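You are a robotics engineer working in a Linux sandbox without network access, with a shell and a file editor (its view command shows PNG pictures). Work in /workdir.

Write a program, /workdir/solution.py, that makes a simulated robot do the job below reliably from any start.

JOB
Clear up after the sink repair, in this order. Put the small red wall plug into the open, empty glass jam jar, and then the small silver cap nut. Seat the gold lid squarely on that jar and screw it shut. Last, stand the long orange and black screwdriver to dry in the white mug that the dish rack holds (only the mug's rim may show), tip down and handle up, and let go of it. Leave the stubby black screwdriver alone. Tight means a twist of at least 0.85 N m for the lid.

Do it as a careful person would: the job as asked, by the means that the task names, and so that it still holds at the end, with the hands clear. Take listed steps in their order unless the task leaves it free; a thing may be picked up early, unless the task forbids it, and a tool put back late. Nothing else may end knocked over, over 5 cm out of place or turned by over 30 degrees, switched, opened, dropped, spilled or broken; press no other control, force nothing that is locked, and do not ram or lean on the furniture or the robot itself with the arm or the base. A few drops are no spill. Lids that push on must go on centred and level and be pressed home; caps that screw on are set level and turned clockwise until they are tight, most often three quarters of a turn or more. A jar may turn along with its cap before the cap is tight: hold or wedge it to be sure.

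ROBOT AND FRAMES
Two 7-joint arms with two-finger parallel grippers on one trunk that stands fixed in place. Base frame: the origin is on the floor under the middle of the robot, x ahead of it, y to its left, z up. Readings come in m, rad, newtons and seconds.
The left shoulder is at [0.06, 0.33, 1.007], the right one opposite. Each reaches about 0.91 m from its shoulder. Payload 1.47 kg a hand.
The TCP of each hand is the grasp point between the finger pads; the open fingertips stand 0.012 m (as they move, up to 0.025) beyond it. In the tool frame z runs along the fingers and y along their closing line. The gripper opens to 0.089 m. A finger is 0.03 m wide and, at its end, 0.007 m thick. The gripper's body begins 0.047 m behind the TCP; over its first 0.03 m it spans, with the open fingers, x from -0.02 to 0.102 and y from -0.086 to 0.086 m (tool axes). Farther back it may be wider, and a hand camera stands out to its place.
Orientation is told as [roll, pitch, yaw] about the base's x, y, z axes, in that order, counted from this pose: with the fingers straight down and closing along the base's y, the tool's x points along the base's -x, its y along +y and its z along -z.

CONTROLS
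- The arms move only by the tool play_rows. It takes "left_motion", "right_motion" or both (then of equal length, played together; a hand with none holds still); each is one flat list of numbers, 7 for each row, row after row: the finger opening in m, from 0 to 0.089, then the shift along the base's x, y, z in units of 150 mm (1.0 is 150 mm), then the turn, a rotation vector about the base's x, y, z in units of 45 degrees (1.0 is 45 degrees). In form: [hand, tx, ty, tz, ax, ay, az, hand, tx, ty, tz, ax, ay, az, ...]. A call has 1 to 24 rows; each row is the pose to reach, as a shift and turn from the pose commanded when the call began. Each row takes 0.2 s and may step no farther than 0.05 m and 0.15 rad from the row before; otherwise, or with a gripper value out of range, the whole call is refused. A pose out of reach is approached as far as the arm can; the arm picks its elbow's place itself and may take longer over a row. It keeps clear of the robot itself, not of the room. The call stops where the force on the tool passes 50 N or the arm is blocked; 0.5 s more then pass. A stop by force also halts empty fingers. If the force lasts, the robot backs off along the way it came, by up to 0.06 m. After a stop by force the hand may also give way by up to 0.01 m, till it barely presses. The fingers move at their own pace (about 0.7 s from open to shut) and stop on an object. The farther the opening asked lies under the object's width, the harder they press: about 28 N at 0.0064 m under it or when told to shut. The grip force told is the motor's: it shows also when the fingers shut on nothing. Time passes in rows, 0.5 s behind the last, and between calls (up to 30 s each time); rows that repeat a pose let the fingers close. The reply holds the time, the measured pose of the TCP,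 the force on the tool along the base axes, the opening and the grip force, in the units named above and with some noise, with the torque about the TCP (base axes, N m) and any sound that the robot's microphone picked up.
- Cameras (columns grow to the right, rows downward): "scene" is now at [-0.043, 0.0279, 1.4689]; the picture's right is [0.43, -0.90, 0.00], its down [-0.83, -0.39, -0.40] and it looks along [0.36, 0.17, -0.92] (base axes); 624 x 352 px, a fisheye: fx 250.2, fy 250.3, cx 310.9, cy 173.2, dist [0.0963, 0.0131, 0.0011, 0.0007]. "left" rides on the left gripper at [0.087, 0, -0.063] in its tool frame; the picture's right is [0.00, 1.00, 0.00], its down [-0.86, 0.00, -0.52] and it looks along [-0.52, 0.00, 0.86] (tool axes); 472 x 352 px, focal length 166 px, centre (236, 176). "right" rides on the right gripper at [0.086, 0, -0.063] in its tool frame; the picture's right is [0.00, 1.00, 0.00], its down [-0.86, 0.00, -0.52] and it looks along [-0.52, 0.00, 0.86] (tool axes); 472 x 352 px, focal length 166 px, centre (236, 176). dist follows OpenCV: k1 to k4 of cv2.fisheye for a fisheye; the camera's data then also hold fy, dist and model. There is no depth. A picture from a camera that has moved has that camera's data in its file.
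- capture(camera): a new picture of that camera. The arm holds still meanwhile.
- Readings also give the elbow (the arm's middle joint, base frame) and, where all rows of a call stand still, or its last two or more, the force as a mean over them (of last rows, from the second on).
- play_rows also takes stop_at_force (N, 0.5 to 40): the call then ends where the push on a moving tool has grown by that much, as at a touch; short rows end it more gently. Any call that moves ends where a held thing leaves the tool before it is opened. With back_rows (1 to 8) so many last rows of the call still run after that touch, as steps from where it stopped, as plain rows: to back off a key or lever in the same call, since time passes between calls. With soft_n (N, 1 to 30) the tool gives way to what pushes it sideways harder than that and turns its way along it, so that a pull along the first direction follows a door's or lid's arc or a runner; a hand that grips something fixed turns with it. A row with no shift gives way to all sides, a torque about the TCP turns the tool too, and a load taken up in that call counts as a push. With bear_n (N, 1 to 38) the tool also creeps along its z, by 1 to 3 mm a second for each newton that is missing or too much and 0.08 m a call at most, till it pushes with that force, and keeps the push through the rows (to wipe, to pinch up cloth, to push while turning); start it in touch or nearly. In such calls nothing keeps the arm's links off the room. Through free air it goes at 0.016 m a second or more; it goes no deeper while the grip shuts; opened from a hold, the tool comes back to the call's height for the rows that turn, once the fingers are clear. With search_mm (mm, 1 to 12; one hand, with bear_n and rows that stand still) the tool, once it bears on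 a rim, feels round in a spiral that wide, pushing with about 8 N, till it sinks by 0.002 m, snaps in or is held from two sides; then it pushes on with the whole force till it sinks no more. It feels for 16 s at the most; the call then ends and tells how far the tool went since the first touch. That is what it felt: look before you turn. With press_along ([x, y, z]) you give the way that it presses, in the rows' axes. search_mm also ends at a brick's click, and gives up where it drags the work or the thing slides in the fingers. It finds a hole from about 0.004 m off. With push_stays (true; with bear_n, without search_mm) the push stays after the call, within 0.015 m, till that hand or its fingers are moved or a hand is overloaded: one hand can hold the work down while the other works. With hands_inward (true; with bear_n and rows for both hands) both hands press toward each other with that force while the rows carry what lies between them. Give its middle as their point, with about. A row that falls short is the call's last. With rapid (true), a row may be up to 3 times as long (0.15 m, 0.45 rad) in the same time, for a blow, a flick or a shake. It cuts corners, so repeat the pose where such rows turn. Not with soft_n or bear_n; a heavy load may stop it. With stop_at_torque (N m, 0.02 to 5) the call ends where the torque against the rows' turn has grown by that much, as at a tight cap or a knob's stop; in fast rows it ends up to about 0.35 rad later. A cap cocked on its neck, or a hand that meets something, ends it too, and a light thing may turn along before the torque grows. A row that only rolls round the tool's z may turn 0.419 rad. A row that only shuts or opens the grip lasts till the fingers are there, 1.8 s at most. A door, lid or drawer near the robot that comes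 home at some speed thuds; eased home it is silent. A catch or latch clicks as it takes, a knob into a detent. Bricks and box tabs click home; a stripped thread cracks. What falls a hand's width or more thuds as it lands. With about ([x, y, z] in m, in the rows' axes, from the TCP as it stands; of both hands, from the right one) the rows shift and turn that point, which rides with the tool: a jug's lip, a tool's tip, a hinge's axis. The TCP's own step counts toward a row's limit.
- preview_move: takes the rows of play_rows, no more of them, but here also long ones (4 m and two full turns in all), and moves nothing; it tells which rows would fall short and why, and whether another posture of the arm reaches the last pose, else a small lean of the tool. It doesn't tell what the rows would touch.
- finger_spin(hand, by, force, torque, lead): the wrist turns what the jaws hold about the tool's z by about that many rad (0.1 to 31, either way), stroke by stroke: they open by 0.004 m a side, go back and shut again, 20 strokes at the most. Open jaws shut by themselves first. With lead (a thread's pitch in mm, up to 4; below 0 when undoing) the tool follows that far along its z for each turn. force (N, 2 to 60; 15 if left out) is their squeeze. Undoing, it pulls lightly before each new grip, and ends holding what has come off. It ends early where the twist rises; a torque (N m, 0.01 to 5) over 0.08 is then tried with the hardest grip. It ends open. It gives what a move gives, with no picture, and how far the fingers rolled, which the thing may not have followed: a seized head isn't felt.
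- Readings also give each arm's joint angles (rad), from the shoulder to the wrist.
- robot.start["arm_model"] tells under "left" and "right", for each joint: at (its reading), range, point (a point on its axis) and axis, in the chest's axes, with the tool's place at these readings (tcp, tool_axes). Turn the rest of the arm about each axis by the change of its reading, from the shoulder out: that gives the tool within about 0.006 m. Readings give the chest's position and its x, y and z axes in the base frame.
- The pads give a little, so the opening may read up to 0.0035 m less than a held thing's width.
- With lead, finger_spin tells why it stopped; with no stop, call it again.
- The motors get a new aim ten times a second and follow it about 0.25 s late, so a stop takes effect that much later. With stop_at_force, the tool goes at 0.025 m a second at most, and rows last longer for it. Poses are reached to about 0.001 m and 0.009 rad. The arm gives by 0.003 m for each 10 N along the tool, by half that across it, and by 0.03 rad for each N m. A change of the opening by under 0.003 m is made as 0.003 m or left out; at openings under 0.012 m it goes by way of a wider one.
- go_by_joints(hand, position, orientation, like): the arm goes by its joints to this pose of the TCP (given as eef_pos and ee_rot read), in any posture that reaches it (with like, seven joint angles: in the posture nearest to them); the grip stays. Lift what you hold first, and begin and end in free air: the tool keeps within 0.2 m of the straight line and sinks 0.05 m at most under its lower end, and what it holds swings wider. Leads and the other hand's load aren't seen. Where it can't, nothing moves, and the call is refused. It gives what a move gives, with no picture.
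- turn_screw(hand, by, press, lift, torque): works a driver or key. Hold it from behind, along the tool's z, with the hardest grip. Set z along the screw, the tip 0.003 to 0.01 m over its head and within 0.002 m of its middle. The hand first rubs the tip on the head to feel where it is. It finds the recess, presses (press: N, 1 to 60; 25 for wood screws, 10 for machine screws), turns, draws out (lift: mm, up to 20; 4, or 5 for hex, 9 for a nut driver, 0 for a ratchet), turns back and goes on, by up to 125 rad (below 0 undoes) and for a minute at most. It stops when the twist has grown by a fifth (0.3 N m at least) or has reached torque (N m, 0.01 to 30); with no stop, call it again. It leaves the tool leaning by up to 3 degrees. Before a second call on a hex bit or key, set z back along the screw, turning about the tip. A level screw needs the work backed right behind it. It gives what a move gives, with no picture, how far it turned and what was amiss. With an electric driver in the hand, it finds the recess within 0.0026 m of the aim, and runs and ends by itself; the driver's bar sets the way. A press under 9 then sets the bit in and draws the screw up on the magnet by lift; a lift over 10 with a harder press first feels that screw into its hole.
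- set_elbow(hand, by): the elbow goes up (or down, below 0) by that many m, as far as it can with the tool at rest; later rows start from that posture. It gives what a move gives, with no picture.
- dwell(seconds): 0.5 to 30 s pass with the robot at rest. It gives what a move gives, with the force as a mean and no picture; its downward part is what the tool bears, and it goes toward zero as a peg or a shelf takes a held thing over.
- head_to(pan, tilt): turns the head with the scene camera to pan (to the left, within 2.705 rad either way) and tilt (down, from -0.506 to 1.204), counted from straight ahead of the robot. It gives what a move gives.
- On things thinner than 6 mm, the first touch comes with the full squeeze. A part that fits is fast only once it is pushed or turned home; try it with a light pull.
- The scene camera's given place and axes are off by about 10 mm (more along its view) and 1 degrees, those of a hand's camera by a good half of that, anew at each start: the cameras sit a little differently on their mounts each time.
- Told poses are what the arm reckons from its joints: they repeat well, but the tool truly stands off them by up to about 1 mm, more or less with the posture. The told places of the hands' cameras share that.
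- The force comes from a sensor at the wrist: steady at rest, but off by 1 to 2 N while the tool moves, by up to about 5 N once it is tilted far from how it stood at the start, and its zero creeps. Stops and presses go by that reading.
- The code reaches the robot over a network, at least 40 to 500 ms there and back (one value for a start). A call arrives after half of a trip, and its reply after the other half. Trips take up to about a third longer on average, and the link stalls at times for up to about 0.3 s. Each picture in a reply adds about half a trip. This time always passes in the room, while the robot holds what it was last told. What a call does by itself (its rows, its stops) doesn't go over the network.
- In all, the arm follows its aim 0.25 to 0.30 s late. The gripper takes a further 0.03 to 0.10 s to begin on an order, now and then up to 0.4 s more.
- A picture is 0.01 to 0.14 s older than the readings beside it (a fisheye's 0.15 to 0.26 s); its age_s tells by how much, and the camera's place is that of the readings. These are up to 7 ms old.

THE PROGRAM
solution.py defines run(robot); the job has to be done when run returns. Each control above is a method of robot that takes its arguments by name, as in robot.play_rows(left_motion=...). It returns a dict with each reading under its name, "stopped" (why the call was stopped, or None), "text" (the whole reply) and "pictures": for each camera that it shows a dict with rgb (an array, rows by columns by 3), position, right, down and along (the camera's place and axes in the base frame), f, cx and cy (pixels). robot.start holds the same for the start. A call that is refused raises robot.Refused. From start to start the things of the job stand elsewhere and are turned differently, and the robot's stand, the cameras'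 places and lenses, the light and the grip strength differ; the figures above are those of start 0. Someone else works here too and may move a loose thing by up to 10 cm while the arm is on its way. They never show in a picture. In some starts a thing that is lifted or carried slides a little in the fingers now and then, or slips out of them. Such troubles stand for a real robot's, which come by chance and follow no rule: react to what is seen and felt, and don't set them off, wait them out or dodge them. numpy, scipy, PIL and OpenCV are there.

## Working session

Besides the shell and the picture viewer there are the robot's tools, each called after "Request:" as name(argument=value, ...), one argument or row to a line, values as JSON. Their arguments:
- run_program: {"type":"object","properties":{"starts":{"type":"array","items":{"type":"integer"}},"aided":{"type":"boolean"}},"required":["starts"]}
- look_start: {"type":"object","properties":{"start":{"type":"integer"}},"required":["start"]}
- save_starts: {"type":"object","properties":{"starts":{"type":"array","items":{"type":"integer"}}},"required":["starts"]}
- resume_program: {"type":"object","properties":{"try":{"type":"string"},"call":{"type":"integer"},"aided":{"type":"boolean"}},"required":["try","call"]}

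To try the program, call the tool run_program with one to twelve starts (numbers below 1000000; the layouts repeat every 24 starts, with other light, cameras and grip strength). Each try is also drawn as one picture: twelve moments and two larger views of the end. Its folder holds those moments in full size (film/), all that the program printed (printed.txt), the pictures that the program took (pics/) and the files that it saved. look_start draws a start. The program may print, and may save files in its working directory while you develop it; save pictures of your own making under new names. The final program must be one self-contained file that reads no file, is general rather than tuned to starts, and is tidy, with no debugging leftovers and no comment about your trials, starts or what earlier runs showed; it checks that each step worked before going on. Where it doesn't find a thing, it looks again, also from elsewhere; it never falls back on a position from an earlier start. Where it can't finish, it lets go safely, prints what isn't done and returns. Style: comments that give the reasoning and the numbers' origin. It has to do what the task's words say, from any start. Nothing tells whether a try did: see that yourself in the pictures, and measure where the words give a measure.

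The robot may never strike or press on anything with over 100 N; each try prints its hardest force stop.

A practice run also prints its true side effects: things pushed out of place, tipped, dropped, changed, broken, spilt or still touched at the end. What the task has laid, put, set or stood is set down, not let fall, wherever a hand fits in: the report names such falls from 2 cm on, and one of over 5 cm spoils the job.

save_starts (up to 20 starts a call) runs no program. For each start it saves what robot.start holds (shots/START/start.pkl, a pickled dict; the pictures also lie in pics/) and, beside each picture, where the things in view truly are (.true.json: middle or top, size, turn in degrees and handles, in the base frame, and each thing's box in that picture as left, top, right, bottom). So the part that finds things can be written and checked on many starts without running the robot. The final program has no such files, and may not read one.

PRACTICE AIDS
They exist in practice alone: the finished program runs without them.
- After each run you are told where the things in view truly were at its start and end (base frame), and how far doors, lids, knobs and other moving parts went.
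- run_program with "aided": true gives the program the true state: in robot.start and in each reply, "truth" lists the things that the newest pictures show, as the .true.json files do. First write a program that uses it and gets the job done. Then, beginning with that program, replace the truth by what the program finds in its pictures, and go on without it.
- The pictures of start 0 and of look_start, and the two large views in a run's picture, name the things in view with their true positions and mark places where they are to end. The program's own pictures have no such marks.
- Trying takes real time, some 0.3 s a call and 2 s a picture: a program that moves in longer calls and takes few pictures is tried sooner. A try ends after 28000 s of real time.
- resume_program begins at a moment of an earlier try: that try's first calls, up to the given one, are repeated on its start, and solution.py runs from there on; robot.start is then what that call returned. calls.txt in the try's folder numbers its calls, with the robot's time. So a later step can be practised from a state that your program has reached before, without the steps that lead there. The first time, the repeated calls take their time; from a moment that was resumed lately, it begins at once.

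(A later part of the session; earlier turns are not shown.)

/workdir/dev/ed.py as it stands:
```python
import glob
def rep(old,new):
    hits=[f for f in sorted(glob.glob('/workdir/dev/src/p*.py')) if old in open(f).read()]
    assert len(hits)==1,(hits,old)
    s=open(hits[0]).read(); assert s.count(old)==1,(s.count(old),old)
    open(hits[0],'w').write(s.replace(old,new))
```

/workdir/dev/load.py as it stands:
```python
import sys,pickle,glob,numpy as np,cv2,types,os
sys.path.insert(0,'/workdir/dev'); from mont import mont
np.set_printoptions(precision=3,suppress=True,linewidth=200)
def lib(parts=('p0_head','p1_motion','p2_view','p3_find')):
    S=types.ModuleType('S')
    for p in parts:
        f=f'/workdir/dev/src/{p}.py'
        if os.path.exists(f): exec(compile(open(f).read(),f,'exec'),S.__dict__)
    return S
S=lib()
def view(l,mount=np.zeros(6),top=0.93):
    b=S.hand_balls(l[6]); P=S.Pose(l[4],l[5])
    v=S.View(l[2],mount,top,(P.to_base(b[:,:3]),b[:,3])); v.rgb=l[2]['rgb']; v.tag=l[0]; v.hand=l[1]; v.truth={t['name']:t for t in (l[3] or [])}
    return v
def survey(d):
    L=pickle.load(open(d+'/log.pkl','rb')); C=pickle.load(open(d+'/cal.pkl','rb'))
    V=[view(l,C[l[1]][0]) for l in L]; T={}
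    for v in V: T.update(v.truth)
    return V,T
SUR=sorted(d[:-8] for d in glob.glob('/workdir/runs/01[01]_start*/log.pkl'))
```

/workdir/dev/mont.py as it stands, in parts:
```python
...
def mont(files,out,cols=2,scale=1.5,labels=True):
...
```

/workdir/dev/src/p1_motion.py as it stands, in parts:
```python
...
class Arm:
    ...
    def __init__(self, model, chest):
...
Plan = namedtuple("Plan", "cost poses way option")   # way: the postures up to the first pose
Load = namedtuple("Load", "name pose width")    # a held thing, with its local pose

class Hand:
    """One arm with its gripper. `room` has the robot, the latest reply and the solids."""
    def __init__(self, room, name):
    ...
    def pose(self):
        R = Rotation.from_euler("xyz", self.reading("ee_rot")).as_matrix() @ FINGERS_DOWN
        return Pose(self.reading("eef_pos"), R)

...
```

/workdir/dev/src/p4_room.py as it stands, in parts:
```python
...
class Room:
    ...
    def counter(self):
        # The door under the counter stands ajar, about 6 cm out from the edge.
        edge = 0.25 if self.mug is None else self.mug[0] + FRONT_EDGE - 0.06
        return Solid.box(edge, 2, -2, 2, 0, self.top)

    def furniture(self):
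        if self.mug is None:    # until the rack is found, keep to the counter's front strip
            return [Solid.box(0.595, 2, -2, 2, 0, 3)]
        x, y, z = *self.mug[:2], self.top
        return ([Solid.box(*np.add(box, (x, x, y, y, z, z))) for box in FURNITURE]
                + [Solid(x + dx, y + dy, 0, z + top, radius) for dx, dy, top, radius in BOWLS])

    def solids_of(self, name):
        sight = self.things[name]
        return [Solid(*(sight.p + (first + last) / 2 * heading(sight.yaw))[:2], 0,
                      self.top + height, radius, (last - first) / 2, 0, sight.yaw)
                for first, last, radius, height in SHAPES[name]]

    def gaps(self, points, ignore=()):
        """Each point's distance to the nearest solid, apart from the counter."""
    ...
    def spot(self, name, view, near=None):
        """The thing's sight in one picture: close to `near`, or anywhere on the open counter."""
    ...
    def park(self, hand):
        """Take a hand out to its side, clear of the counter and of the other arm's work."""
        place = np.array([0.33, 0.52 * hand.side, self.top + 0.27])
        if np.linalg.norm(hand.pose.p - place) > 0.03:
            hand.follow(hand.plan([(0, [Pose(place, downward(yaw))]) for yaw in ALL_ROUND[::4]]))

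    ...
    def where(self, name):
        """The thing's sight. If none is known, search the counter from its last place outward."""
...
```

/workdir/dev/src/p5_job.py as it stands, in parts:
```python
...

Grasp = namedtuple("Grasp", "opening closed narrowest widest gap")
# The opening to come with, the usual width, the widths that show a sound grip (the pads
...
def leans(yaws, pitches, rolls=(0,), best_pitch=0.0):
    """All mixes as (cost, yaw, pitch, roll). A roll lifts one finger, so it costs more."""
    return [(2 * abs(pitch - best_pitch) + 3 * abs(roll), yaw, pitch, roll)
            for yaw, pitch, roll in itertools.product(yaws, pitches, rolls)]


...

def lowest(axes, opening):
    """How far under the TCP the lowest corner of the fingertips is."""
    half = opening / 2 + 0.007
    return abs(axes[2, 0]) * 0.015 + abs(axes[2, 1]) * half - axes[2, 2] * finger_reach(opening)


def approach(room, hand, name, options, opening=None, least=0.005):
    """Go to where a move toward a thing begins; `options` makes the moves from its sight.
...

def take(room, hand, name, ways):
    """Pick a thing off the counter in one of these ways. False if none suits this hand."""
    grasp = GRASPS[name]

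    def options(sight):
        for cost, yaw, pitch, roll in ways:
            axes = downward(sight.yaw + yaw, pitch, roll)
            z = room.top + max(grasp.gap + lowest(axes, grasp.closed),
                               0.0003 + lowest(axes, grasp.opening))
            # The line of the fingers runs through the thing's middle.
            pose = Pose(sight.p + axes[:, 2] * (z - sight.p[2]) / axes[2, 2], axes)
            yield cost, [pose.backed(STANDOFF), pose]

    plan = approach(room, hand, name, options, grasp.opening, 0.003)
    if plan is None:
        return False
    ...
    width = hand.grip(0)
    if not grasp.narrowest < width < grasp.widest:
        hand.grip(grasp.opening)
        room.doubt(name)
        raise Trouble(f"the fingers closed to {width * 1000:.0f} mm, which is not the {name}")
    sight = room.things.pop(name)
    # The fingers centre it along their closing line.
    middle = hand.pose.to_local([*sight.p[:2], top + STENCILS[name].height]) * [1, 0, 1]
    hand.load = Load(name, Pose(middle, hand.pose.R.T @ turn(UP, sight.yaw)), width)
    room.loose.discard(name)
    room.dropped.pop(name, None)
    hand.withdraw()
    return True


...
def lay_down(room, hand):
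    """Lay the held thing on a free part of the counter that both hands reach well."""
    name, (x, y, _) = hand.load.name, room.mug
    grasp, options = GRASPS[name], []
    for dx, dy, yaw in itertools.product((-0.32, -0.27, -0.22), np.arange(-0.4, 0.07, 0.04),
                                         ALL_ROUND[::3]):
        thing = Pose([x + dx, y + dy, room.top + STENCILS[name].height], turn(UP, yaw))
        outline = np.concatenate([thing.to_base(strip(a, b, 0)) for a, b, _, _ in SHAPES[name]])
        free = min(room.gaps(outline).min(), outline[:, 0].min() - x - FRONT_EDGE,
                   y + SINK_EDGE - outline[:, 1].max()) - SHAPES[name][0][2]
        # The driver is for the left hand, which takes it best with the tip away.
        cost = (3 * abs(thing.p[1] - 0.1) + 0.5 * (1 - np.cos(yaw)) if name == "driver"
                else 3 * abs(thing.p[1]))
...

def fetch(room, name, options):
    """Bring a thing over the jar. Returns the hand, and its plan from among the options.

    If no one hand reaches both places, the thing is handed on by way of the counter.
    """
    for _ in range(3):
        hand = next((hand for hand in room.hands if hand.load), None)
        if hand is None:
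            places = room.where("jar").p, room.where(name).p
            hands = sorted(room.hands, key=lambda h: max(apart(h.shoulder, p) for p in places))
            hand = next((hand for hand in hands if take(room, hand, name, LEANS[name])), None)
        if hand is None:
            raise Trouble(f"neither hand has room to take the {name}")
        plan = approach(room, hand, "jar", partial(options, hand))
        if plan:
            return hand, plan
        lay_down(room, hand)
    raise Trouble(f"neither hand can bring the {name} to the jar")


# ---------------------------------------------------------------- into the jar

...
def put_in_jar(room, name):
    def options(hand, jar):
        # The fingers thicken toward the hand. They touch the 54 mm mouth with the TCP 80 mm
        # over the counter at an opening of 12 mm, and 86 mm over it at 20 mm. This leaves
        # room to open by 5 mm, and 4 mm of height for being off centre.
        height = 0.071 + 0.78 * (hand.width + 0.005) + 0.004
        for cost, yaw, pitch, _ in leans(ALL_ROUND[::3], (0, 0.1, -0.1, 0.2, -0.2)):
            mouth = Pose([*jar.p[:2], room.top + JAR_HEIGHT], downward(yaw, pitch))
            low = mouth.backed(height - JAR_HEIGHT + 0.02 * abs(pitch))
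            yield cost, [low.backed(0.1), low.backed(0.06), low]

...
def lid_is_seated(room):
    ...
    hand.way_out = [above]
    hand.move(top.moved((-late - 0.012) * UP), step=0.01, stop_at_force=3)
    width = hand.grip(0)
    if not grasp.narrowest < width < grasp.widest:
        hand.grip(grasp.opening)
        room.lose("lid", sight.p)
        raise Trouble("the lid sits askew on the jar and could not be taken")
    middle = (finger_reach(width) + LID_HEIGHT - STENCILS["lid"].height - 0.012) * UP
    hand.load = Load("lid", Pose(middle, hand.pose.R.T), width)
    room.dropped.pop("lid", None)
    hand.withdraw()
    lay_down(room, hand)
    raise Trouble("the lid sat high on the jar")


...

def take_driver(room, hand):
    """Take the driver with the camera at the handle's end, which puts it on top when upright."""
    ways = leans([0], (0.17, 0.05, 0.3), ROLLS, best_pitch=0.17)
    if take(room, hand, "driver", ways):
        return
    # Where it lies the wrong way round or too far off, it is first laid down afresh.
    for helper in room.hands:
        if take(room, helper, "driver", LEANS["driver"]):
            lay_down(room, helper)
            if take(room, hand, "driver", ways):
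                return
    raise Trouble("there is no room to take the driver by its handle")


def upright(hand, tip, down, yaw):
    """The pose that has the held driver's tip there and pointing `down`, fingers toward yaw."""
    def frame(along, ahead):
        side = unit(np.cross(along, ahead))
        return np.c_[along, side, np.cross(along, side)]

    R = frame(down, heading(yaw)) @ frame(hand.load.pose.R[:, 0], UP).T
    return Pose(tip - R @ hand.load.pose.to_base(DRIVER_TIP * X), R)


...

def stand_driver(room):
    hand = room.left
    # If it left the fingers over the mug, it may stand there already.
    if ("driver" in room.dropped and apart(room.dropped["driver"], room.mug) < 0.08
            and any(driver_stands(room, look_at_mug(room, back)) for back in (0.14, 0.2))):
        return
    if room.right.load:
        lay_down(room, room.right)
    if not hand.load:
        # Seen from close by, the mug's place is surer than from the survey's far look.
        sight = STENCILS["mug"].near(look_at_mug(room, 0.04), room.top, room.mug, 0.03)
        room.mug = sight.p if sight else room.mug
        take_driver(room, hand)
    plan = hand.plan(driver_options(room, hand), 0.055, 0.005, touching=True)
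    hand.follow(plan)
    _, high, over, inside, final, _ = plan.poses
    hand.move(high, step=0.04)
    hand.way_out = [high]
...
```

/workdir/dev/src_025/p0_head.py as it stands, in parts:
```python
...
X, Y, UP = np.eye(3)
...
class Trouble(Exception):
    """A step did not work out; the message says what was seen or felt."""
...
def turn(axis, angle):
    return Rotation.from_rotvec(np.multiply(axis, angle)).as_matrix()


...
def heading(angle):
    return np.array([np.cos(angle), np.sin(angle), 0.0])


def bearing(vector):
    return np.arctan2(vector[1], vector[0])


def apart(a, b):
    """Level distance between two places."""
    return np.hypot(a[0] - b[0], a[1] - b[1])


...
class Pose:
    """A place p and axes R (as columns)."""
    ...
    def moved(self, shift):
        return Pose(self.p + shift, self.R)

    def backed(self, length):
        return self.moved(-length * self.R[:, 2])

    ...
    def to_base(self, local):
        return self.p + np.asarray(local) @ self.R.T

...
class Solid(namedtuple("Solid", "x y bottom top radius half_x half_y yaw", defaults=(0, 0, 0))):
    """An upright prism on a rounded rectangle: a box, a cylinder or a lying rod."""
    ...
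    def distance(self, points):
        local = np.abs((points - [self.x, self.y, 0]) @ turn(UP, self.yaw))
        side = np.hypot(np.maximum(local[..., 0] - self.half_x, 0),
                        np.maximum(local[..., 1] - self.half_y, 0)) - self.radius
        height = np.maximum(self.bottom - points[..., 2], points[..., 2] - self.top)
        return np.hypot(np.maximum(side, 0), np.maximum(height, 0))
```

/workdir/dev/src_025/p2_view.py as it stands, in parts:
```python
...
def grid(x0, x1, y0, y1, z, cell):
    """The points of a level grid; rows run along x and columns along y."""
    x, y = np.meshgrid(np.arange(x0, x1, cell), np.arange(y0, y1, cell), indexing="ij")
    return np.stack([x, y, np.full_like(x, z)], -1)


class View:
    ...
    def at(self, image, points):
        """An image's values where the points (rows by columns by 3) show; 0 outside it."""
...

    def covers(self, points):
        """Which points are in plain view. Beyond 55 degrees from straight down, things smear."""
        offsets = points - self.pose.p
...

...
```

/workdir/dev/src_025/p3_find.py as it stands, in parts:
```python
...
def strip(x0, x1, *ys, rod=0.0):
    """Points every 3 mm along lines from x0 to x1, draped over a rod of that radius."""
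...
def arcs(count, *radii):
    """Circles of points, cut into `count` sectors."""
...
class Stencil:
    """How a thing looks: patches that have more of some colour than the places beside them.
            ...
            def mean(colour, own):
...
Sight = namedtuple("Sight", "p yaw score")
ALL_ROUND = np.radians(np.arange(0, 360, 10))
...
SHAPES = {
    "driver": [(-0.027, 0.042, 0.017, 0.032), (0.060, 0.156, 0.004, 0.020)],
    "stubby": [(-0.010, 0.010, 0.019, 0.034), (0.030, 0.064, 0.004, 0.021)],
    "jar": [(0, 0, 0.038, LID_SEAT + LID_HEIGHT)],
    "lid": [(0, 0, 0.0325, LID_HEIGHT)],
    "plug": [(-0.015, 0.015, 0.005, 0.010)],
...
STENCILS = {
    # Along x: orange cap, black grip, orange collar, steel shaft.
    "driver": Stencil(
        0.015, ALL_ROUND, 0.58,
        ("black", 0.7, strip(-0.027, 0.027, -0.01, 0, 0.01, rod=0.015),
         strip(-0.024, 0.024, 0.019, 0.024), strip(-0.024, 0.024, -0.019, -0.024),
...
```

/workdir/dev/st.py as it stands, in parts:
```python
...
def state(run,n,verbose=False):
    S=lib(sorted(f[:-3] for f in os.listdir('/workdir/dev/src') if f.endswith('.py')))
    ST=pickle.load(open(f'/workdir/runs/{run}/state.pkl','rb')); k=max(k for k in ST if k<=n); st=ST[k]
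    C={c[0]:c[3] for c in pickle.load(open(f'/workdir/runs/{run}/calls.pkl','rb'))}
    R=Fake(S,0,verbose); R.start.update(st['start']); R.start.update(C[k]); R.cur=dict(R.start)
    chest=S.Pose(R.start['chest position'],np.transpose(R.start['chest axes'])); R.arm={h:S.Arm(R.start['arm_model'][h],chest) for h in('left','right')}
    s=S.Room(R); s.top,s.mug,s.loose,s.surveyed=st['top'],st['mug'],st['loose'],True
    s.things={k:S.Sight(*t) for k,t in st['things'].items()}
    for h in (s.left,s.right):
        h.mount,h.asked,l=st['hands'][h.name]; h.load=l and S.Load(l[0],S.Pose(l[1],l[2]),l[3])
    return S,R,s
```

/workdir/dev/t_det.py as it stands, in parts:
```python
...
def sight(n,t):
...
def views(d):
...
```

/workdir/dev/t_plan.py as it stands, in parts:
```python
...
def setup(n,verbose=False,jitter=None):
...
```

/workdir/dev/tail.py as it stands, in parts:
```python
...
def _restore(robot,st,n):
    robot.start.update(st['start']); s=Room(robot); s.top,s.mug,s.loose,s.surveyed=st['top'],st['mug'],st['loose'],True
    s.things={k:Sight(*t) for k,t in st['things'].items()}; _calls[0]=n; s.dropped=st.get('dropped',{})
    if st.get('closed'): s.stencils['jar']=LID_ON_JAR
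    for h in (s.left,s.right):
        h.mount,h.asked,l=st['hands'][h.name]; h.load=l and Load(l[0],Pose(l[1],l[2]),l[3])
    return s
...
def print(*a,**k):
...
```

```bash
cd /workdir && cat > /tmp/e2.py <<'EOF'
import sys; sys.path.insert(0,'/workdir/dev')
from ed import rep
s=open('/workdir/dev/src/p5_job.py').read()
a=s.index('Grasp = namedtuple'); b=s.index('def lowest(')
rep(s[a:b],'''def ways(yaws, pitches, rolls=(0,), asides=(0,), best_pitch=0.0):
    """All mixes as (cost, yaw, pitch, roll, aside), with the yaw counted from the thing's.

    Leaning, and gripping `aside` from the middle along the fingers' width, keep the hand clear
    of what stands close by. A roll lifts one finger, so it costs more than a pitch.
    """
    return [(2 * abs(pitch - best_pitch) + 3 * abs(roll) + 60 * (abs(aside) - abs(asides[0])),
             yaw, pitch, roll, aside)
            for yaw, pitch, roll, aside in itertools.product(yaws, pitches, rolls, asides)]


def either_way(step, count):
    return [0] + [sign * k * step for k in range(1, count + 1) for sign in (1, -1)]


# The opening to come with, the usual width, the widths that show a sound grip (the pads
# give up to 3.5 mm), how far over the counter the fingertips close, and the ways.
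Grasp = namedtuple("Grasp", "opening closed narrowest widest gap ways")
ALONG, ACROSS = (0, np.pi), (np.pi / 2, -np.pi / 2)
GRASPS = {
    "plug": Grasp(0.020, 0.009, 0.005, 0.012, 0.0012,
                  ways(ALONG, either_way(0.15, 3), either_way(0.1, 2))),
    "nut": Grasp(0.036, 0.018, 0.012, 0.022, 0.0012, ways(ALL_ROUND[::3], either_way(0.15, 2))),
    "lid": Grasp(0.086, 0.065, 0.061, 0.068, 0.0015, ways(ALL_ROUND[::3], either_way(0.2, 2))),
    # The camera is at the handle's end, which puts it on top once the driver is upright.
    "driver": Grasp(0.058, 0.034, 0.026, 0.038, 0.002,
                    ways([0], (0.17, 0.05, 0.3), either_way(0.2, 2), best_pitch=0.17)),
}

# Grasps that are only good for moving a thing out of a tight place.
MAKESHIFTS = {
    "plug": [GRASPS["plug"]._replace(opening=0.016, ways=ways(
                 ALONG, either_way(0.15, 2), either_way(0.15, 2), either_way(0.011, 2))),
             Grasp(0.050, 0.040, 0.034, 0.043, 0.0012,      # end to end
                   ways(ACROSS, either_way(0.1, 3), either_way(0.1, 1), either_way(0.008, 1)))],
    "nut": [GRASPS["nut"]._replace(opening=0.027, ways=ways(
        ALL_ROUND[::2], either_way(0.15, 3), either_way(0.15, 1), either_way(0.009, 1)))],
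    "lid": [],
    "driver": [GRASPS["driver"]._replace(ways=ways(ALONG, either_way(0.2, 3), either_way(0.2, 2))),
               Grasp(0.018, 0.006, 0.002, 0.009, 0.002,     # by the shaft
                     ways([0], either_way(0.2, 3), either_way(0.2, 3), (0.08, 0.105, 0.13)))],
}
STANDOFF = 0.085        # from here the camera shows the thing large and clear of the fingers


''')
rep('''def take(room, hand, name, ways):
    """Pick a thing off the counter in one of these ways. False if none suits this hand."""
    grasp = GRASPS[name]

    def options(sight):
        for cost, yaw, pitch, roll in ways:
''','''def take(room, hand, name, grasp):
    """Pick a thing off the counter. False if no way of the grasp suits this hand."""
    def options(sight):
        for cost, yaw, pitch, roll, aside in grasp.ways:
''')
rep('''            yield cost, [pose.backed(STANDOFF), pose]

    plan = approach(room, hand, name, options, grasp.opening, 0.003)
''','''            pose = pose.moved(aside * heading(sight.yaw + yaw))
            yield cost, [pose.backed(STANDOFF), pose]

    plan = approach(room, hand, name, options, grasp.opening,
                    0.003 if grasp is GRASPS[name] else 0.001)
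''')
rep('''    hand.load = Load(name, Pose(middle, hand.pose.R.T @ turn(UP, sight.yaw)), width)''',
    '''    hand.load = Load(name, Pose(middle, hand.pose.R.T @ turn(UP, sight.yaw)), width, grasp)''')
rep('''Load = namedtuple("Load", "name pose width")    # a held thing, with its local pose''',
    '''Load = namedtuple("Load", "name pose width grasp")      # a held thing, with its local pose''')
rep('''Load("lid", Pose(middle, hand.pose.R.T), width)''','''Load("lid", Pose(middle, hand.pose.R.T), width, grasp)''')
rep('''    grasp, options = GRASPS[name], []
    for dx, dy, yaw''','''    grasp, options = hand.load.grasp, []
    for dx, dy, yaw''')
s=open('/workdir/dev/src/p5_job.py').read()
a=s.index('def fetch('); b=s.index('# ---------------------------------------------------------------- into the jar')
rep(s[a:b],'''def get(room, name, hands):
    """Get a thing into its proper grasp, in the first of these hands that can; returns the hand.

    A thing that lies too tightly, too far off or the wrong way round is first laid down afresh.
    """
    for _ in range(2):
        for hand in room.hands:
            if hand.load and hand in hands and hand.load.grasp is GRASPS[name]:
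                return hand
            if hand.load:
                lay_down(room, hand)
        for hand in hands:
            if take(room, hand, name, GRASPS[name]):
                return hand
        if not any(take(room, hand, name, grasp)
                   for grasp in MAKESHIFTS[name] for hand in room.hands):
            break
    raise Trouble(f"there is no room to take the {name}")


def fetch(room, name, options):
    """Bring a thing over the jar. Returns the hand, and its plan from among the options.

    If no one hand reaches both places, the thing is handed on by way of the counter.
    """
    for _ in range(3):
        places = [room.where(each).p for each in ("jar", name) if each in room.loose]
        hand = get(room, name, sorted(
            room.hands, key=lambda hand: max(apart(hand.shoulder, place) for place in places)))
        plan = approach(room, hand, "jar", partial(options, hand))
        if plan:
            return hand, plan
        lay_down(room, hand)
    raise Trouble(f"neither hand can bring the {name} to the jar")


''')
rep('''for cost, yaw, pitch, _ in leans(ALL_ROUND[::3], (0, 0.1, -0.1, 0.2, -0.2)):''','''for cost, yaw, pitch, *_ in ways(ALL_ROUND[::3], either_way(0.1, 2)):''')
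s=open('/workdir/dev/src/p5_job.py').read()
a=s.index('def take_driver('); b=s.index('def upright(')
rep(s[a:b],'')
rep('''    if room.right.load:
        lay_down(room, room.right)
    if not hand.load:
''','''    if "driver" in room.loose:
''')
rep('''        take_driver(room, hand)
    plan = hand.plan(driver_options''','''    hand = get(room, "driver", [room.left])
    plan = hand.plan(driver_options''')
rep('''def stand_driver(room):
    hand = room.left
''','''def stand_driver(room):
''')
EOF
python3 /tmp/e2.py && sed -i "s/h.load=l and Load(l\[0\],Pose(l\[1\],l\[2\]),l\[3\])/h.load=l and Load(l[0],Pose(l[1],l[2]),l[3],GRASPS[l[0]])/" dev/tail.py && sed -i "s/S.Load(l\[0\],S.Pose(l\[1\],l\[2\]),l\[3\])/S.Load(l[0],S.Pose(l[1],l[2]),l[3],S.GRASPS[l[0]])/" dev/st.py && dev/build.sh
cat > dev/t_cover.py <<'EOF'
"""where can a thing not be taken?  t_cover.py name count seed [rack]"""
import sys; sys.path.insert(0,'/workdir/dev')
from t_plan import *
import collections
name,count,seed=sys.argv[1],int(sys.argv[2]),int(sys.argv[3]); rng=np.random.default_rng(seed); res=[]; used=collections.Counter(); cpu=[]
class Found(Exception): pass
while len(res)<count:
    n=int(rng.integers(24)); S,R,room=setup(n)
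    for k in {'plug':[],'nut':['plug'],'lid':['plug','nut'],'driver':['plug','nut','lid']}[name]: room.things.pop(k)
    for h in room.hands: room.park(h)
    old=room.things.pop(name); x,y,_=room.mug
    for _ in range(10):
        while True:
            a=rng.uniform(0,2*np.pi); p=old.p+np.sqrt(rng.random())*0.14*S.heading(a); yaw=rng.uniform(0,2*np.pi)
            if 'rack' in sys.argv: p=np.r_[x+rng.uniform(-0.2,-0.07),y+rng.uniform(-0.3,0.13),old.p[2]]
            th=S.Pose(p,S.turn(S.UP,yaw)); ok=True
            for a0,a1,r,_h in S.SHAPES[name]:
                o=th.to_base(S.strip(a0,a1,0)); ok&=room.gaps(o).min()>r-0.001
            if ok and p[0]>x+S.FRONT_EDGE+0.02 and p[1]<y+S.SINK_EDGE: break
        room.things[name]=S.Sight(p,yaw,0.9)
        def follow(h,plan):
            if plan: raise Found(plan.cost)
        f0=S.Hand.follow; S.Hand.follow=follow; cost=None; t=time.process_time()
        try:
            for i,g in enumerate([S.GRASPS[name]]+S.MAKESHIFTS[name]):
                for h in ([room.left] if i==0 and name=='driver' else room.hands): S.take(room,h,name,g)
        except Found as f: cost=f.args[0]; used[i]+=1
        except S.Trouble as t: pass
        cpu.append(time.process_time()-t)
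        S.Hand.follow=f0; room.things.pop(name,None)
        res.append((n,p[0]-x,p[1]-y,yaw,cost))
        if cost is None:
            d={k:min(s.distance(p) for s in room.solids_of(k)) for k in room.things}; near=sorted(d,key=d.get)[:2]
            print(n,'rel mug %.3f %.3f'%(p[0]-x,p[1]-y),'abs %.2f %.2f'%tuple(p[:2]),'yaw %d'%np.degrees(yaw),'furn %.3f'%min(s.distance(p) for s in room.furniture()),[(k,round(d[k],3),round(np.degrees(S.bearing(room.things[k].p-p)))) for k in near],flush=True)
print(name,'fails',sum(r[4] is None for r in res),'of',len(res),dict(used),'cpu max %.0f'%max(cpu))
EOF
export OMP_NUM_THREADS=1 OPENBLAS_NUM_THREADS=1
(python3 dev/t_cover.py plug 200 1 > /tmp/a.txt 2>&1 &  python3 dev/t_cover.py nut 200 1 > /tmp/b.txt 2>&1; wait); cat /tmp/a.txt /tmp/b.txt | sed 's/np.float64//g'
```

```text
1722 solution.py
plug fails 0 of 200 {0: 180, 1: 19, 2: 1} cpu max 1
1 rel mug -0.084 -0.232 abs 0.70 -0.08 yaw 290 furn 0.012 [('lid', (0.153), 167), ('driver', (0.195), 123)]
nut fails 1 of 200 {1: 24, 0: 175} cpu max 3
```

```bash
cd /workdir && export OMP_NUM_THREADS=1 OPENBLAS_NUM_THREADS=1
( (python3 dev/t_cover.py driver 150 1 rack; python3 dev/t_cover.py lid 60 1 rack) > /tmp/a.txt 2>&1 &  (python3 dev/t_cover.py plug 150 2 rack;python3 dev/t_cover.py nut 100 2 rack) > /tmp/b.txt 2>&1; wait); cat /tmp/a.txt /tmp/b.txt | sed 's/np.float64//g' | cut -c1-150
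```

```text
driver fails 0 of 150 {0: 84, 1: 62, 2: 4} cpu max 1
12 rel mug -0.105 0.057 abs 0.63 0.21 yaw 353 furn 0.033 [('driver', (0.087), -163), ('jar', (0.403), -113)]
lid fails 1 of 60 {0: 59} cpu max 1
20 rel mug -0.115 -0.058 abs 0.67 0.14 yaw 98 furn 0.008 [('driver', (0.111), 149), ('lid', (0.168), -139)]
6 rel mug -0.082 0.114 abs 0.65 0.21 yaw 102 furn 0.010 [('driver', (0.203), -137), ('lid', (0.322), -121)]
15 rel mug -0.096 0.049 abs 0.74 0.15 yaw 79 furn 0.024 [('driver', (0.067), -178), ('lid', (0.26), -125)]
2 rel mug -0.129 -0.030 abs 0.71 0.07 yaw 141 furn 0.022 [('driver', (0.025), -146), ('lid', (0.178), -130)]
14 rel mug -0.114 -0.124 abs 0.67 0.03 yaw 264 furn 0.007 [('driver', (0.031), 142), ('lid', (0.132), -156)]
plug fails 5 of 150 {0: 123, 1: 18, 2: 4} cpu max 1
2 rel mug -0.089 0.031 abs 0.75 0.13 yaw 169 furn 0.011 [('driver', (0.086), -133), ('lid', (0.249), -129)]
19 rel mug -0.089 -0.225 abs 0.65 -0.08 yaw 162 furn 0.010 [('lid', (0.147), 169), ('jar', (0.151), -163)]
nut fails 2 of 100 {0: 83, 1: 15} cpu max 2
```

```bash
cd /workdir && cat dev/t_false.py dev/t_det.py | head -70; ls runs
```

```text
from t_find import *
n='nut'; st=S.STENCILS[n]; ims=[]; rows=[]; E={k:[] for k in('nut','lid','jar','plug')}
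for d in SUR:
    V,T=survey(d); m=true(T,'mug')[0]
    for k,v in enumerate(V):
        if v.tag!='cal': continue
        for nn in E:
            s_=S.STENCILS[nn]; c,y=true(T,nn); G=S.grid(c[0]-.05,c[0]+.05,c[1]-.05,c[1]+.05,0.93+s_.height,0.0025)
            s=s_.find(v,G); sl=(c-v.pose.p)[:2]/(v.pose.p[2]-G[0,0,2])
            if s.score>0.5 and np.hypot(*sl)<0.9 and v.at(v.open,(s.p+s_.points)[None]).mean()>0.95: E[nn].append((*sl,*(s.p-c)[:2]*1000))
        c,y=true(T,n); G=S.grid(m[0]-0.43,m[0]+0.03,m[1]-0.7,m[1]+0.2,0.93+st.height,0.0025)
        ok=(G[...,0]>m[0]-0.4)&(G[...,1]<m[1]+0.13)&((G[...,0]<m[0]-0.11)|(G[...,1]<m[1]-0.285))&(np.hypot(G[...,0]-c[0],G[...,1]-c[1])>0.02)
        f=st.find(v,G,ok); g=S.grid(f.p[0]-.04,f.p[0]+.04,f.p[1]-.04,f.p[1]+.04,f.p[2],0.001)[:80,:80]
        im=np.uint8(v.at(v.rgb,g))[...,::-1].copy(); cv2.putText(im,'%.2f'%f.score,(1,10),0,0.35,(0,255,0)); rows.append((f.score,len(ims))); ims.append(im)
mont([ims[i] for _,i in sorted(rows)[::-1][:120:2]],'/tmp/m.png',20,1.1)
for nn,a in E.items():
    a=np.array(a); A=np.r_[np.c_[a[:,0],np.ones(len(a)),np.zeros(len(a))],np.c_[a[:,1],np.zeros(len(a)),np.ones(len(a))]]; b=np.r_[a[:,2],a[:,3]]
    x=np.linalg.lstsq(A,b,rcond=None)[0]; print(nn,len(a),'dz,dx,dy',x.round(2),'resid',(b-A@x).std().round(2))
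"""t_det.py names runglob [step]: true / false scores through Room.spot"""
import sys,os,json,time; sys.path.insert(0,'/workdir/dev')
from load import *
S=lib(('p0_head','p1_motion','p2_view','p3_find','p4_room','p5_job'))
NAMES={'plug':'wall plug','nut':'cap nut','lid':'lid','jar':'empty jam jar','driver':'cross screwdriver','stubby':'stubby screwdriver'}
LAY=pickle.load(open('/workdir/dev/layouts.pkl','rb'))
def sight(n,t):
    yaw=np.radians(t['yaw']+(90 if n=='plug' else 0)); p=np.array(t['centre'],float)
    p-=S.heading(yaw)*{'driver':0.058,'stubby':0.0185}.get(n,0); p[2]=0.93+S.STENCILS[n].height
    return S.Sight(p,yaw,1)
def views(d):
    L=pickle.load(open(d+'/log.pkl','rb')); n=int(d.split('start')[1])%24
    if os.path.exists(d+'/cal.pkl'):
        C=pickle.load(open(d+'/cal.pkl','rb')); M={h:C[h][0] for h in C}; mug=np.r_[LAY[n]['mug'],1.05] if n in LAY else None
    else:
        M={l[1]:l[7] for l in L}; mug=L[-1][11]
    if mug is None: return
    T={}
    for l in L[::-1]:
        for t in l[3] or []: T[t['name']]=t
    for i,l in enumerate(L):
        for t in l[3] or []: T[t['name']]=t
        if l[0] in('far','near','find_mug','stand_driver','screw_lid','see_lid_on_jar'): continue
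        v=view(l,M[l[1]]); v.id=f'{d[-11:]}#{l[9] if len(l)>9 else i}'
        room=object.__new__(S.Room); room.top=0.93; room.mug=mug
        on=lambda k,t:t['centre'][2]<(0.985 if k=='jar' else 0.95) and (k=='jar' or S.apart(t['centre'],T['empty jam jar']['centre'])>0.04)
        room.things={k:sight(k,T[nm]) for k,nm in NAMES.items() if nm in T and on(k,T[nm])}
        yield v,room
if __name__=='__main__':
    names=sys.argv[1].split(','); step=int(sys.argv[3]) if len(sys.argv)>3 else 1; R={n:([],[]) for n in names}; k=0
    for n in names: S.STENCILS[n].least=-1
    for d in sorted(glob.glob('/workdir/runs/'+sys.argv[2])):
        if not os.path.exists(d+'/log.pkl'): continue
        for v,room in views(d):
            k+=1
            if k%step: continue
            for n in names:
                t=room.things.get(n)
                if t and v.covers(t.p[None,None]):
                    s=room.spot(n,v,t.p)
                    if s:
                        e=(s.p-t.p)@S.turn(S.UP,t.yaw if n=='driver' else 0); dy=(s.yaw-t.yaw+np.pi/2)%np.pi-np.pi/2
                        R[n][0].append((s.score,e[0]*1000,e[1]*1000,np.degrees(dy),v.id,v.tag))
                f0=room.furniture
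                if t: room.furniture=lambda:f0()+[S.Solid(*t.p[:2],0,2,0.05 if n in('driver','stubby','lid','jar') else 0.025)]
                s=room.spot(n,v); room.furniture=f0
                if s and (not t or S.apart(s.p,t.p)>0.02): R[n][1].append((round(s.score,2),v.id,(s.p-room.mug)[:2].round(2).tolist()))
    for n in names:
        T,F=R[n]; A=np.array([t[:4] for t in T]); g=A[:,0]>float(os.environ.get('G',0.6))
        print(n,len(A),'score pct',np.percentile(A[:,0],[5,15,50,90]).round(2),'err mean',A[g,1:].mean(0).round(1),'sd',A[g,1:].std(0).round(1),'max',np.abs(A[g,1:]).max(0).round(1))
        print('  take views:',[(t[4],round(t[0],2),round(t[1],1),round(t[2],1)) for t in sorted(T) if t[5] in('take','over_jar')][:6])
        if os.environ.get('V'): print([(t[4][-10:],round(t[0],2),round(t[1],1),round(t[2],1),round(t[3],1)) for t in sorted(T,key=lambda t:-abs(t[1])-abs(t[2])) if t[0]>0.6][:12])
003_start0
004_start0
005_start0
006_start0
007_start0
008_start0
009_start0
010_start1
010_start2
011_start11
011_start12
011_start13
011_start18
011_start19
011_start20
011_start21
011_start23
011_start3
011_start4
011_start6
011_start8
012_start13
013_start0
014_start0
015_start0
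015_start13
016_start1
016_start13
016_start2
016_start3
016_start5
016_start7
017_start13
018_start3
019_start13
020_start3
021_start0
021_start20
022_start10
022_start13
022_start15
022_start18
022_start2
022_start21
022_start4
022_start5
023_start21
024_start0
025_start25
025_start27
025_start30
025_start31
025_start32
025_start33
025_start35
025_start36
```

```bash
cd /workdir && cat > /tmp/e3.py <<'EOF'
import sys; sys.path.insert(0,'/workdir/dev')
from ed import rep
rep('''    def __init__(self, height, yaws, least, *cues):
        self.height, self.yaws, self.least, self.cues = height, yaws, least, cues
''','''    def __init__(self, height, yaws, least, *cues, spared=0):
        self.height, self.yaws, self.least, self.cues = height, yaws, least, cues
        self.spared = spared
''')
rep('''    def score(self, mean):
''','''    def lenient(self):
        """For a thing that lies against another: its weakest third of contrasts may fail."""
        count = sum(len(cue) - 3 for cue in self.cues)
        return Stencil(self.height, self.yaws, max(self.least, 0.62), *self.cues,
                       spared=count // 3)

    def score(self, mean):
''')
rep('''np.mean(1 / np.array(contrasts), 0)''','''np.mean(1 / np.sort(contrasts, 0)[self.spared:], 0)''')
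EOF
python3 /tmp/e3.py; cat > dev/t_len.py <<'EOF'
"""t_len.py names runglob step: true / false scores of strict and lenient stencils"""
from t_det import *
names=sys.argv[1].split(','); step=int(sys.argv[3]); R={(n,m):([],[]) for n in names for m in(0,1)}; k=0
ST={n:(S.STENCILS[n],S.STENCILS[n].lenient()) for n in names}
for n in names:
    for s in ST[n]: s.least=-1
for d in sorted(glob.glob('/workdir/runs/'+sys.argv[2])):
    for v,room in views(d):
        if v.tag not in('calibrate','where','approach','in_jar'): continue
        k+=1
        if k%step: continue
        room.doubted={n:[] for n in S.SHAPES}
        for n in names:
          for m in (0,1):
            room.stencils={n:ST[n][m]}; t=room.things.get(n)
            if t and v.covers(t.p[None,None]):
                s=room.spot(n,v,t.p)
                if s: R[n,m][0].append((s.score,S.apart(s.p,t.p)*1000))
            f0=room.furniture
            if t: room.furniture=lambda:f0()+[S.Solid(*t.p[:2],0,2,0.05 if n in('driver','stubby','lid','jar') else 0.025)]
            s=room.spot(n,v); room.furniture=f0
            if s and (not t or S.apart(s.p,t.p)>0.02): R[n,m][1].append((round(s.score,2),v.id[-11:],v.tag[:3],(s.p-room.mug)[:2].round(2).tolist()))
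for (n,m),(T,F) in R.items():
    A=np.array(T); g=A[:,0]>0.6
    print(n,m,len(A),'true pct',np.percentile(A[:,0],[5,15,50,90]).round(2),'err',np.percentile(A[g,1],[50,90,100]).round(1),'| false pct',np.percentile([f[0] for f in F],[50,80,90,97,100]).round(2),len(F))
    if m: print('   ',sorted(F)[::-1][:8])
EOF
export OMP_NUM_THREADS=1 OPENBLAS_NUM_THREADS=1; cd dev
(python3 t_len.py nut,lid,jar '02[25]_*' 3 > /tmp/a.txt 2>&1 & python3 t_len.py plug,driver '02[25]_*' 4 > /tmp/b.txt 2>&1; wait); cat /tmp/a.txt /tmp/b.txt
```

```text
nut 0 82 true pct [0.56 0.68 0.74 0.8 ] err [1.5 2.9 4.4] | false pct [0.09 0.26 0.39 0.5  0.76] 133
nut 1 82 true pct [0.58 0.69 0.75 0.81] err [1.5 2.7 4.4] | false pct [0.63 0.71 0.73 0.76 0.82] 133
    [(0.82, '_start25#11', 'cal', [-0.34, -0.49]), (0.77, '2_start4#28', 'cal', [-0.33, -0.48]), (0.77, '2_start2#24', 'cal', [-0.32, -0.49]), (0.76, '_start32#43', 'app', [-0.38, -0.15]), (0.76, '_start21#42', 'whe', [-0.33, -0.49]), (0.75, '_start32#30', 'cal', [-0.32, 0.16]), (0.74, 'start30#192', 'whe', [-0.19, -0.44]), (0.74, '_start35#89', 'app', [-0.14, -0.35])]
lid 0 99 true pct [0.56 0.67 0.75 0.81] err [1.4 3.3 5.9] | false pct [0.03 0.06 0.08 0.11 0.2 ] 133
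lid 1 99 true pct [0.64 0.79 0.81 0.83] err [ 2.7  6.  13.5] | false pct [0.28 0.38 0.46 0.52 0.62] 133
    [(0.62, 'start15#168', 'whe', [-0.37, -0.48]), (0.58, '_start18#26', 'cal', [-0.09, -0.53]), (0.53, '_start13#28', 'cal', [-0.1, -0.52]), (0.53, '2_start2#76', 'app', [-0.03, -0.4]), (0.52, '_start35#28', 'cal', [-0.09, -0.53]), (0.51, 'start30#192', 'whe', [-0.32, -0.37]), (0.49, 'start30#198', 'whe', [-0.29, -0.41]), (0.49, 'start30#174', 'whe', [-0.32, -0.35])]
jar 0 73 true pct [0.   0.35 0.83 0.91] err [0.7 1.3 1.7] | false pct [0.06 0.1  0.12 0.14 0.19] 132
jar 1 73 true pct [0.03 0.59 0.9  0.95] err [0.8 1.6 2.1] | false pct [0.21 0.28 0.3  0.34 0.44] 132
    [(0.44, '2_start21#3', 'cal', [-0.07, 0.07]), (0.39, '5_start35#3', 'cal', [-0.08, 0.06]), (0.37, '_start30#30', 'cal', [-0.26, -0.27]), (0.35, '2_start13#3', 'cal', [-0.08, 0.07]), (0.34, 'start30#198', 'whe', [-0.12, -0.23]), (0.34, '2_start2#30', 'cal', [-0.13, -0.24]), (0.33, '_start25#24', 'cal', [-0.36, -0.44]), (0.33, '_start18#71', 'app', [-0.25, -0.26])]
plug 0 52 true pct [0.63 0.8  0.86 0.88] err [1.3 2.3 2.7] | false pct [0.21 0.41 0.46 0.51 0.63] 99
plug 1 52 true pct [0.63 0.81 0.86 0.89] err [1.5 2.9 4. ] | false pct [0.43 0.56 0.6  0.62 0.73] 93
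    [(0.73, '_start31#43', 'app', [-0.22, -0.43]), (0.66, '_start35#43', 'app', [-0.13, -0.05]), (0.63, '5_start35#7', 'cal', [-0.13, -0.05]), (0.62, '2_start4#44', 'app', [-0.22, -0.41]), (0.61, '_start31#28', 'cal', [-0.35, -0.23]), (0.61, '_start15#26', 'cal', [-0.25, -0.28]), (0.61, '22_start4#5', 'cal', [-0.33, -0.3]), (0.6, '_start32#26', 'cal', [-0.34, -0.27])]
driver 0 58 true pct [0.32 0.68 0.86 0.9 ] err [ 2.3  3.9 10.6] | false pct [0.11 0.23 0.26 0.31 0.45] 100
driver 1 58 true pct [0.68 0.83 0.89 0.92] err [ 2.5  5.  10.3] | false pct [0.42 0.52 0.57 0.64 0.71] 100
    [(0.71, '_start35#30', 'cal', [-0.38, -0.06]), (0.71, '_start18#60', 'app', [-0.38, -0.18]), (0.7, '_start33#54', 'app', [-0.37, -0.05]), (0.64, '5_start33#9', 'cal', [-0.38, 0.03]), (0.63, '_start31#28', 'cal', [-0.37, 0.02]), (0.63, '2_start18#9', 'cal', [-0.39, -0.18]), (0.61, '2_start5#14', 'cal', [-0.39, 0.11]), (0.6, '_start10#32', 'cal', [-0.39, -0.05])]
```

```bash
cd /workdir/dev && cat > t_len2.py <<'EOF'
from t_det import *
A=S.arcs
disc=A(1,0.003,0.006,0.008)[0]
ST=[S.STENCILS['nut'],
    S.Stencil(0.006,[0.0],0,('steel',0.8,disc,*A(6,0.013,0.016))),
    S.Stencil(0.006,[0.0],0,('steel',0.8,disc,*A(8,0.015,0.018))),
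    ]
n='nut'; R={m:([],[]) for m in range(len(ST))}; k=0; ims=[]
for s in ST: s.least=-1
for d in sorted(glob.glob('/workdir/runs/02[25]_*')):
    for v,room in views(d):
        if v.tag not in('calibrate','where','approach','in_jar'): continue
        k+=1
        if k%3 or 'stubby' not in room.things: continue
        room.doubted={n:[] for n in S.SHAPES}
        for m in R:
            room.stencils={n:ST[m]}; t=room.things.get(n)
            if t and v.covers(t.p[None,None]):
                s=room.spot(n,v,t.p)
                if s: R[m][0].append((s.score,S.apart(s.p,t.p)*1000))
            f0=room.furniture
            if t: room.furniture=lambda:f0()+[S.Solid(*t.p[:2],0,2,0.025)]
            s=room.spot(n,v); room.furniture=f0
            if s and (not t or S.apart(s.p,t.p)>0.02):
                R[m][1].append((round(s.score,2),v.id[-11:],v.tag[:3],(s.p-room.mug)[:2].round(2).tolist()))
                if m==2:
                    g=S.grid(s.p[0]-.05,s.p[0]+.05,s.p[1]-.05,s.p[1]+.05,s.p[2],0.001)[:100,:100]
                    im=np.uint8(v.at(v.rgb,g))[...,::-1].copy(); cv2.putText(im,'%.2f'%s.score,(1,10),0,0.35,(0,255,0)); ims.append((s.score,len(ims),im))
for m,(T,F) in R.items():
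    A=np.array(T); g=A[:,0]>0.5
    print(n,m,len(A),'true pct',np.percentile(A[:,0],[5,15,50,90]).round(2),'err',np.percentile(A[g,1],[50,90,100]).round(1),'| false pct',np.percentile([f[0] for f in F],[50,80,90,97,100]).round(2),len(F))
    print('   ',sorted(F)[::-1][:6])
mont([i[2] for i in sorted(ims)[::-1][:24]],'/tmp/m.png',12,1.1)
EOF
OMP_NUM_THREADS=1 python3 t_len2.py
```

```text
nut 0 82 true pct [0.56 0.68 0.74 0.8 ] err [1.5 2.9 4.4] | false pct [0.09 0.26 0.39 0.5  0.76] 133
    [(0.76, '_start25#11', 'cal', [-0.34, -0.49]), (0.58, '_start33#28', 'cal', [-0.35, -0.39]), (0.55, '_start4#105', 'app', [-0.34, -0.26]), (0.54, '22_start4#9', 'cal', [-0.35, -0.39]), (0.5, '_start13#28', 'cal', [-0.35, -0.39]), (0.49, '_start32#43', 'app', [-0.38, -0.15])]
nut 1 82 true pct [0.61 0.64 0.73 0.78] err [1.8 3.1 4.5] | false pct [0.27 0.42 0.49 0.54 0.66] 133
    [(0.66, '_start31#63', 'app', [-0.27, -0.54]), (0.61, '2_start4#84', 'in_', [-0.39, -0.25]), (0.58, '_start21#42', 'whe', [0.01, -0.46]), (0.55, '_start10#26', 'cal', [-0.39, -0.11]), (0.54, '_start33#54', 'app', [-0.25, 0.14]), (0.53, '2_start4#70', 'in_', [-0.01, -0.41])]
nut 2 82 true pct [0.61 0.64 0.74 0.79] err [1.8 3.2 4.6] | false pct [0.29 0.41 0.51 0.57 0.73] 133
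    [(0.73, '_start31#63', 'app', [-0.27, -0.54]), (0.61, '_start21#42', 'whe', [0.01, -0.46]), (0.61, '2_start4#84', 'in_', [-0.39, -0.25]), (0.58, '_start18#14', 'cal', [-0.39, 0.04]), (0.57, '2_start2#76', 'app', [-0.31, -0.21]), (0.56, '_start10#26', 'cal', [-0.39, -0.11])]
```

View /tmp/m.png

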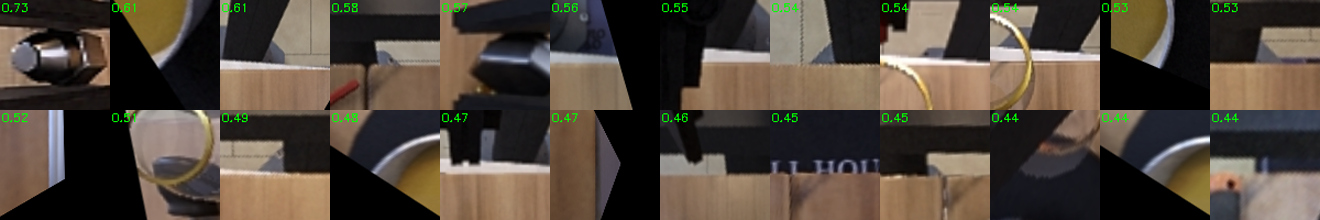

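```bash
cd /workdir && cat > /tmp/e4.py <<'EOF'
import sys; sys.path.insert(0,'/workdir/dev')
from ed import rep
rep('''    def __init__(self, height, yaws, least, *cues, spared=0):
        self.height, self.yaws, self.least, self.cues = height, yaws, least, cues
        self.spared = spared
''','''    def __init__(self, height, yaws, least, *cues):
        self.height, self.yaws, self.least, self.cues = height, yaws, least, cues
''')
rep('''    def lenient(self):
        """For a thing that lies against another: its weakest third of contrasts may fail."""
        count = sum(len(cue) - 3 for cue in self.cues)
        return Stencil(self.height, self.yaws, max(self.least, 0.62), *self.cues,
                       spared=count // 3)

''','')
rep('''np.mean(1 / np.sort(contrasts, 0)[self.spared:], 0)''','''np.mean(1 / np.array(contrasts), 0)''')
rep('''}


LID_ON_JAR =''','''}

# A thing that lies against another has no bare wood beside it, so a second search asks less.
CROWDED = {
    "driver": Stencil(0.015, ALL_ROUND, 0.58, *STENCILS["driver"].cues[1:3]),
    "nut": Stencil(0.006, [0.0], 0.55, (
        "steel", 0.8, arcs(1, 0.003, 0.006, 0.008)[0], *arcs(6, 0.013, 0.016))),
}

LID_ON_JAR =''')
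rep('''        self.doubted[name] = []
        raise Trouble(f"the {name} was not found")''','''        self.doubted[name] = []
        self.stencils[name] = CROWDED.get(name, self.stencils[name])
        raise Trouble(f"the {name} was not found")''')
EOF
python3 /tmp/e4.py; cd dev; sed -i 's/S.STENCILS\[n\].lenient()/S.CROWDED[n]/' t_len.py; OMP_NUM_THREADS=1 python3 t_len.py driver '02[25]_*' 3
```

```text
driver 0 78 true pct [0.24 0.5  0.86 0.9 ] err [ 2.1  4.4 11.8] | false pct [0.11 0.23 0.26 0.38 0.47] 133
driver 1 78 true pct [0.65 0.78 0.88 0.92] err [ 3.1  8.5 17.2] | false pct [0.42 0.56 0.65 0.73 0.89] 133
    [(0.89, 'start18#156', 'app', [-0.29, -0.26]), (0.83, '_start27#30', 'cal', [-0.3, -0.15]), (0.76, '2_start2#11', 'cal', [-0.22, -0.13]), (0.75, '_start31#84', 'app', [-0.29, -0.5]), (0.73, '_start30#81', 'app', [-0.28, -0.18]), (0.73, '2_start2#95', 'app', [-0.29, -0.23]), (0.71, '_start21#78', 'whe', [-0.23, -0.0]), (0.7, 'start13#159', 'whe', [-0.27, -0.01])]
```

```bash
cd /workdir && cat > /tmp/e5.py <<'EOF'
import sys; sys.path.insert(0,'/workdir/dev')
from ed import rep
rep('''    "driver": Stencil(0.015, ALL_ROUND, 0.58, *STENCILS["driver"].cues[1:3]),
''','''    "driver": Stencil(0.015, ALL_ROUND, 0.62, *STENCILS["driver"].cues[1:3], (
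        "black", 0.7, strip(-0.027, 0.027, -0.01, 0, 0.01, rod=0.015),
        strip(0.031, 0.040, -0.005, 0.005, rod=0.012))),
''')
EOF
python3 /tmp/e5.py; cd dev;  OMP_NUM_THREADS=1 python3 t_len.py driver '02[25]_*' 3
```

```text
driver 0 78 true pct [0.24 0.5  0.86 0.9 ] err [ 2.1  4.4 11.8] | false pct [0.11 0.23 0.26 0.38 0.47] 133
driver 1 78 true pct [0.45 0.8  0.88 0.9 ] err [ 2.8  6.  13.7] | false pct [0.24 0.32 0.39 0.52 0.65] 133
    [(0.65, '_start31#84', 'app', [-0.31, -0.47]), (0.58, '_start18#26', 'cal', [-0.37, -0.17]), (0.56, '_start32#71', 'app', [-0.37, -0.06]), (0.52, '_start32#90', 'app', [-0.36, -0.07]), (0.52, '5_start31#5', 'cal', [-0.23, -0.01]), (0.49, '2_start15#3', 'cal', [-0.24, -0.01]), (0.46, '_start25#82', 'app', [-0.19, -0.42]), (0.45, '2_start21#3', 'cal', [-0.24, 0.0])]
```

```bash
cd /workdir && cat > /tmp/e6.py <<'EOF'
import sys; sys.path.insert(0,'/workdir/dev')
from ed import rep
rep('''        for solid in self.furniture() + [s for other in bigger for s in self.solids_of(other)]:
            allowed[allowed] &= solid.distance(low[allowed]) > (0.016 if name == "nut" else 0.006)
''','''        margin = 0.016 if stencil is STENCILS["nut"] else 0.003     # a shaft is steel too
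        for solid in self.furniture() + [s for other in bigger for s in self.solids_of(other)]:
            allowed[allowed] &= solid.distance(low[allowed]) > margin
''')
EOF
python3 /tmp/e6.py; cd dev; OMP_NUM_THREADS=1 python3 t_len.py nut '02[25]_*' 3; cd ..; python3 - <<'EOF'
import pickle
L=pickle.load(open('runs/021_start0/log.pkl','rb')); print([(l[0][:5],l[9]) for l in L][:22])
ST=pickle.load(open('runs/021_start0/state.pkl','rb'))
k=min(k for k in ST if ST[k]['things']); print(k,ST[k]['mug'],{n:(t[0].round(3),round(t[1],2)) for n,t in ST[k]['things'].items()})
EOF
sed -n 28,36p runs/021_start0/calls.txt | cut -c1-150; ls /tmp/*.py | head -30
```

```text
nut 0 82 true pct [0.56 0.68 0.74 0.8 ] err [1.5 2.9 4.4] | false pct [0.09 0.26 0.39 0.5  0.76] 133
nut 1 82 true pct [0.61 0.64 0.73 0.78] err [1.9 3.1 4.6] | false pct [0.37 0.48 0.52 0.62 0.66] 133
    [(0.66, '_start31#63', 'app', [-0.27, -0.54]), (0.65, 'start13#159', 'whe', [0.05, 0.15]), (0.65, '_start30#11', 'cal', [0.06, 0.14]), (0.65, '_start27#30', 'cal', [-0.03, -0.4]), (0.62, '_start31#30', 'cal', [-0.03, -0.4]), (0.58, '_start21#42', 'whe', [0.01, -0.46]), (0.58, '2_start4#70', 'in_', [-0.27, 0.01]), (0.56, '_start35#37', 'app', [-0.32, 0.01])]
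[('calib', 3), ('calib', 5), ('calib', 7), ('calib', 9), ('calib', 11), ('calib', 14), ('find_', 17), ('find_', 19), ('calib', 22), ('calib', 24), ('calib', 26), ('calib', 28), ('calib', 30), ('calib', 32), ('appro', 36), ('appro', 44), ('jar_r', 47), ('in_ja', 52), ('appro', 56), ('appro', 64), ('jar_r', 67), ('in_ja', 72)]
33 [0.73921414 0.19874356 1.04910145] {'driver': (array([0.413, 0.191, 0.944]), np.float64(-0.03)), 'stubby': (array([ 0.422, -0.261,  0.945]), np.float64(0.04)), 'jar': (array([ 0.393, -0.102,  1.01 ]), np.float64(0.0)), 'lid': (array([0.469, 0.011, 0.938]), np.float64(0.0)), 'plug': (array([0.427, 0.094, 0.933]), np.float64(2.77)), 'nut': (array([ 0.555, -0.062,  0.935]), np.float64(0.0))}
28 36.5 s capture
29 38.2 s go_by_joints
30 38.4 s capture
31 40.6 s go_by_joints
32 40.8 s capture
33 73.1 s go_by_joints
34 76.2 s go_by_joints
35 77.7 s play_rows
36 77.8 s capture
/tmp/body.py
/tmp/d1.py
/tmp/d2.py
/tmp/d3.py
/tmp/d4.py
/tmp/d5.py
/tmp/e1.py
/tmp/e2.py
/tmp/e3.py
/tmp/e4.py
/tmp/e5.py
/tmp/e6.py
/tmp/r.py
/tmp/r1.py
/tmp/t.py
/tmp/tr.py
/tmp/z.py
```

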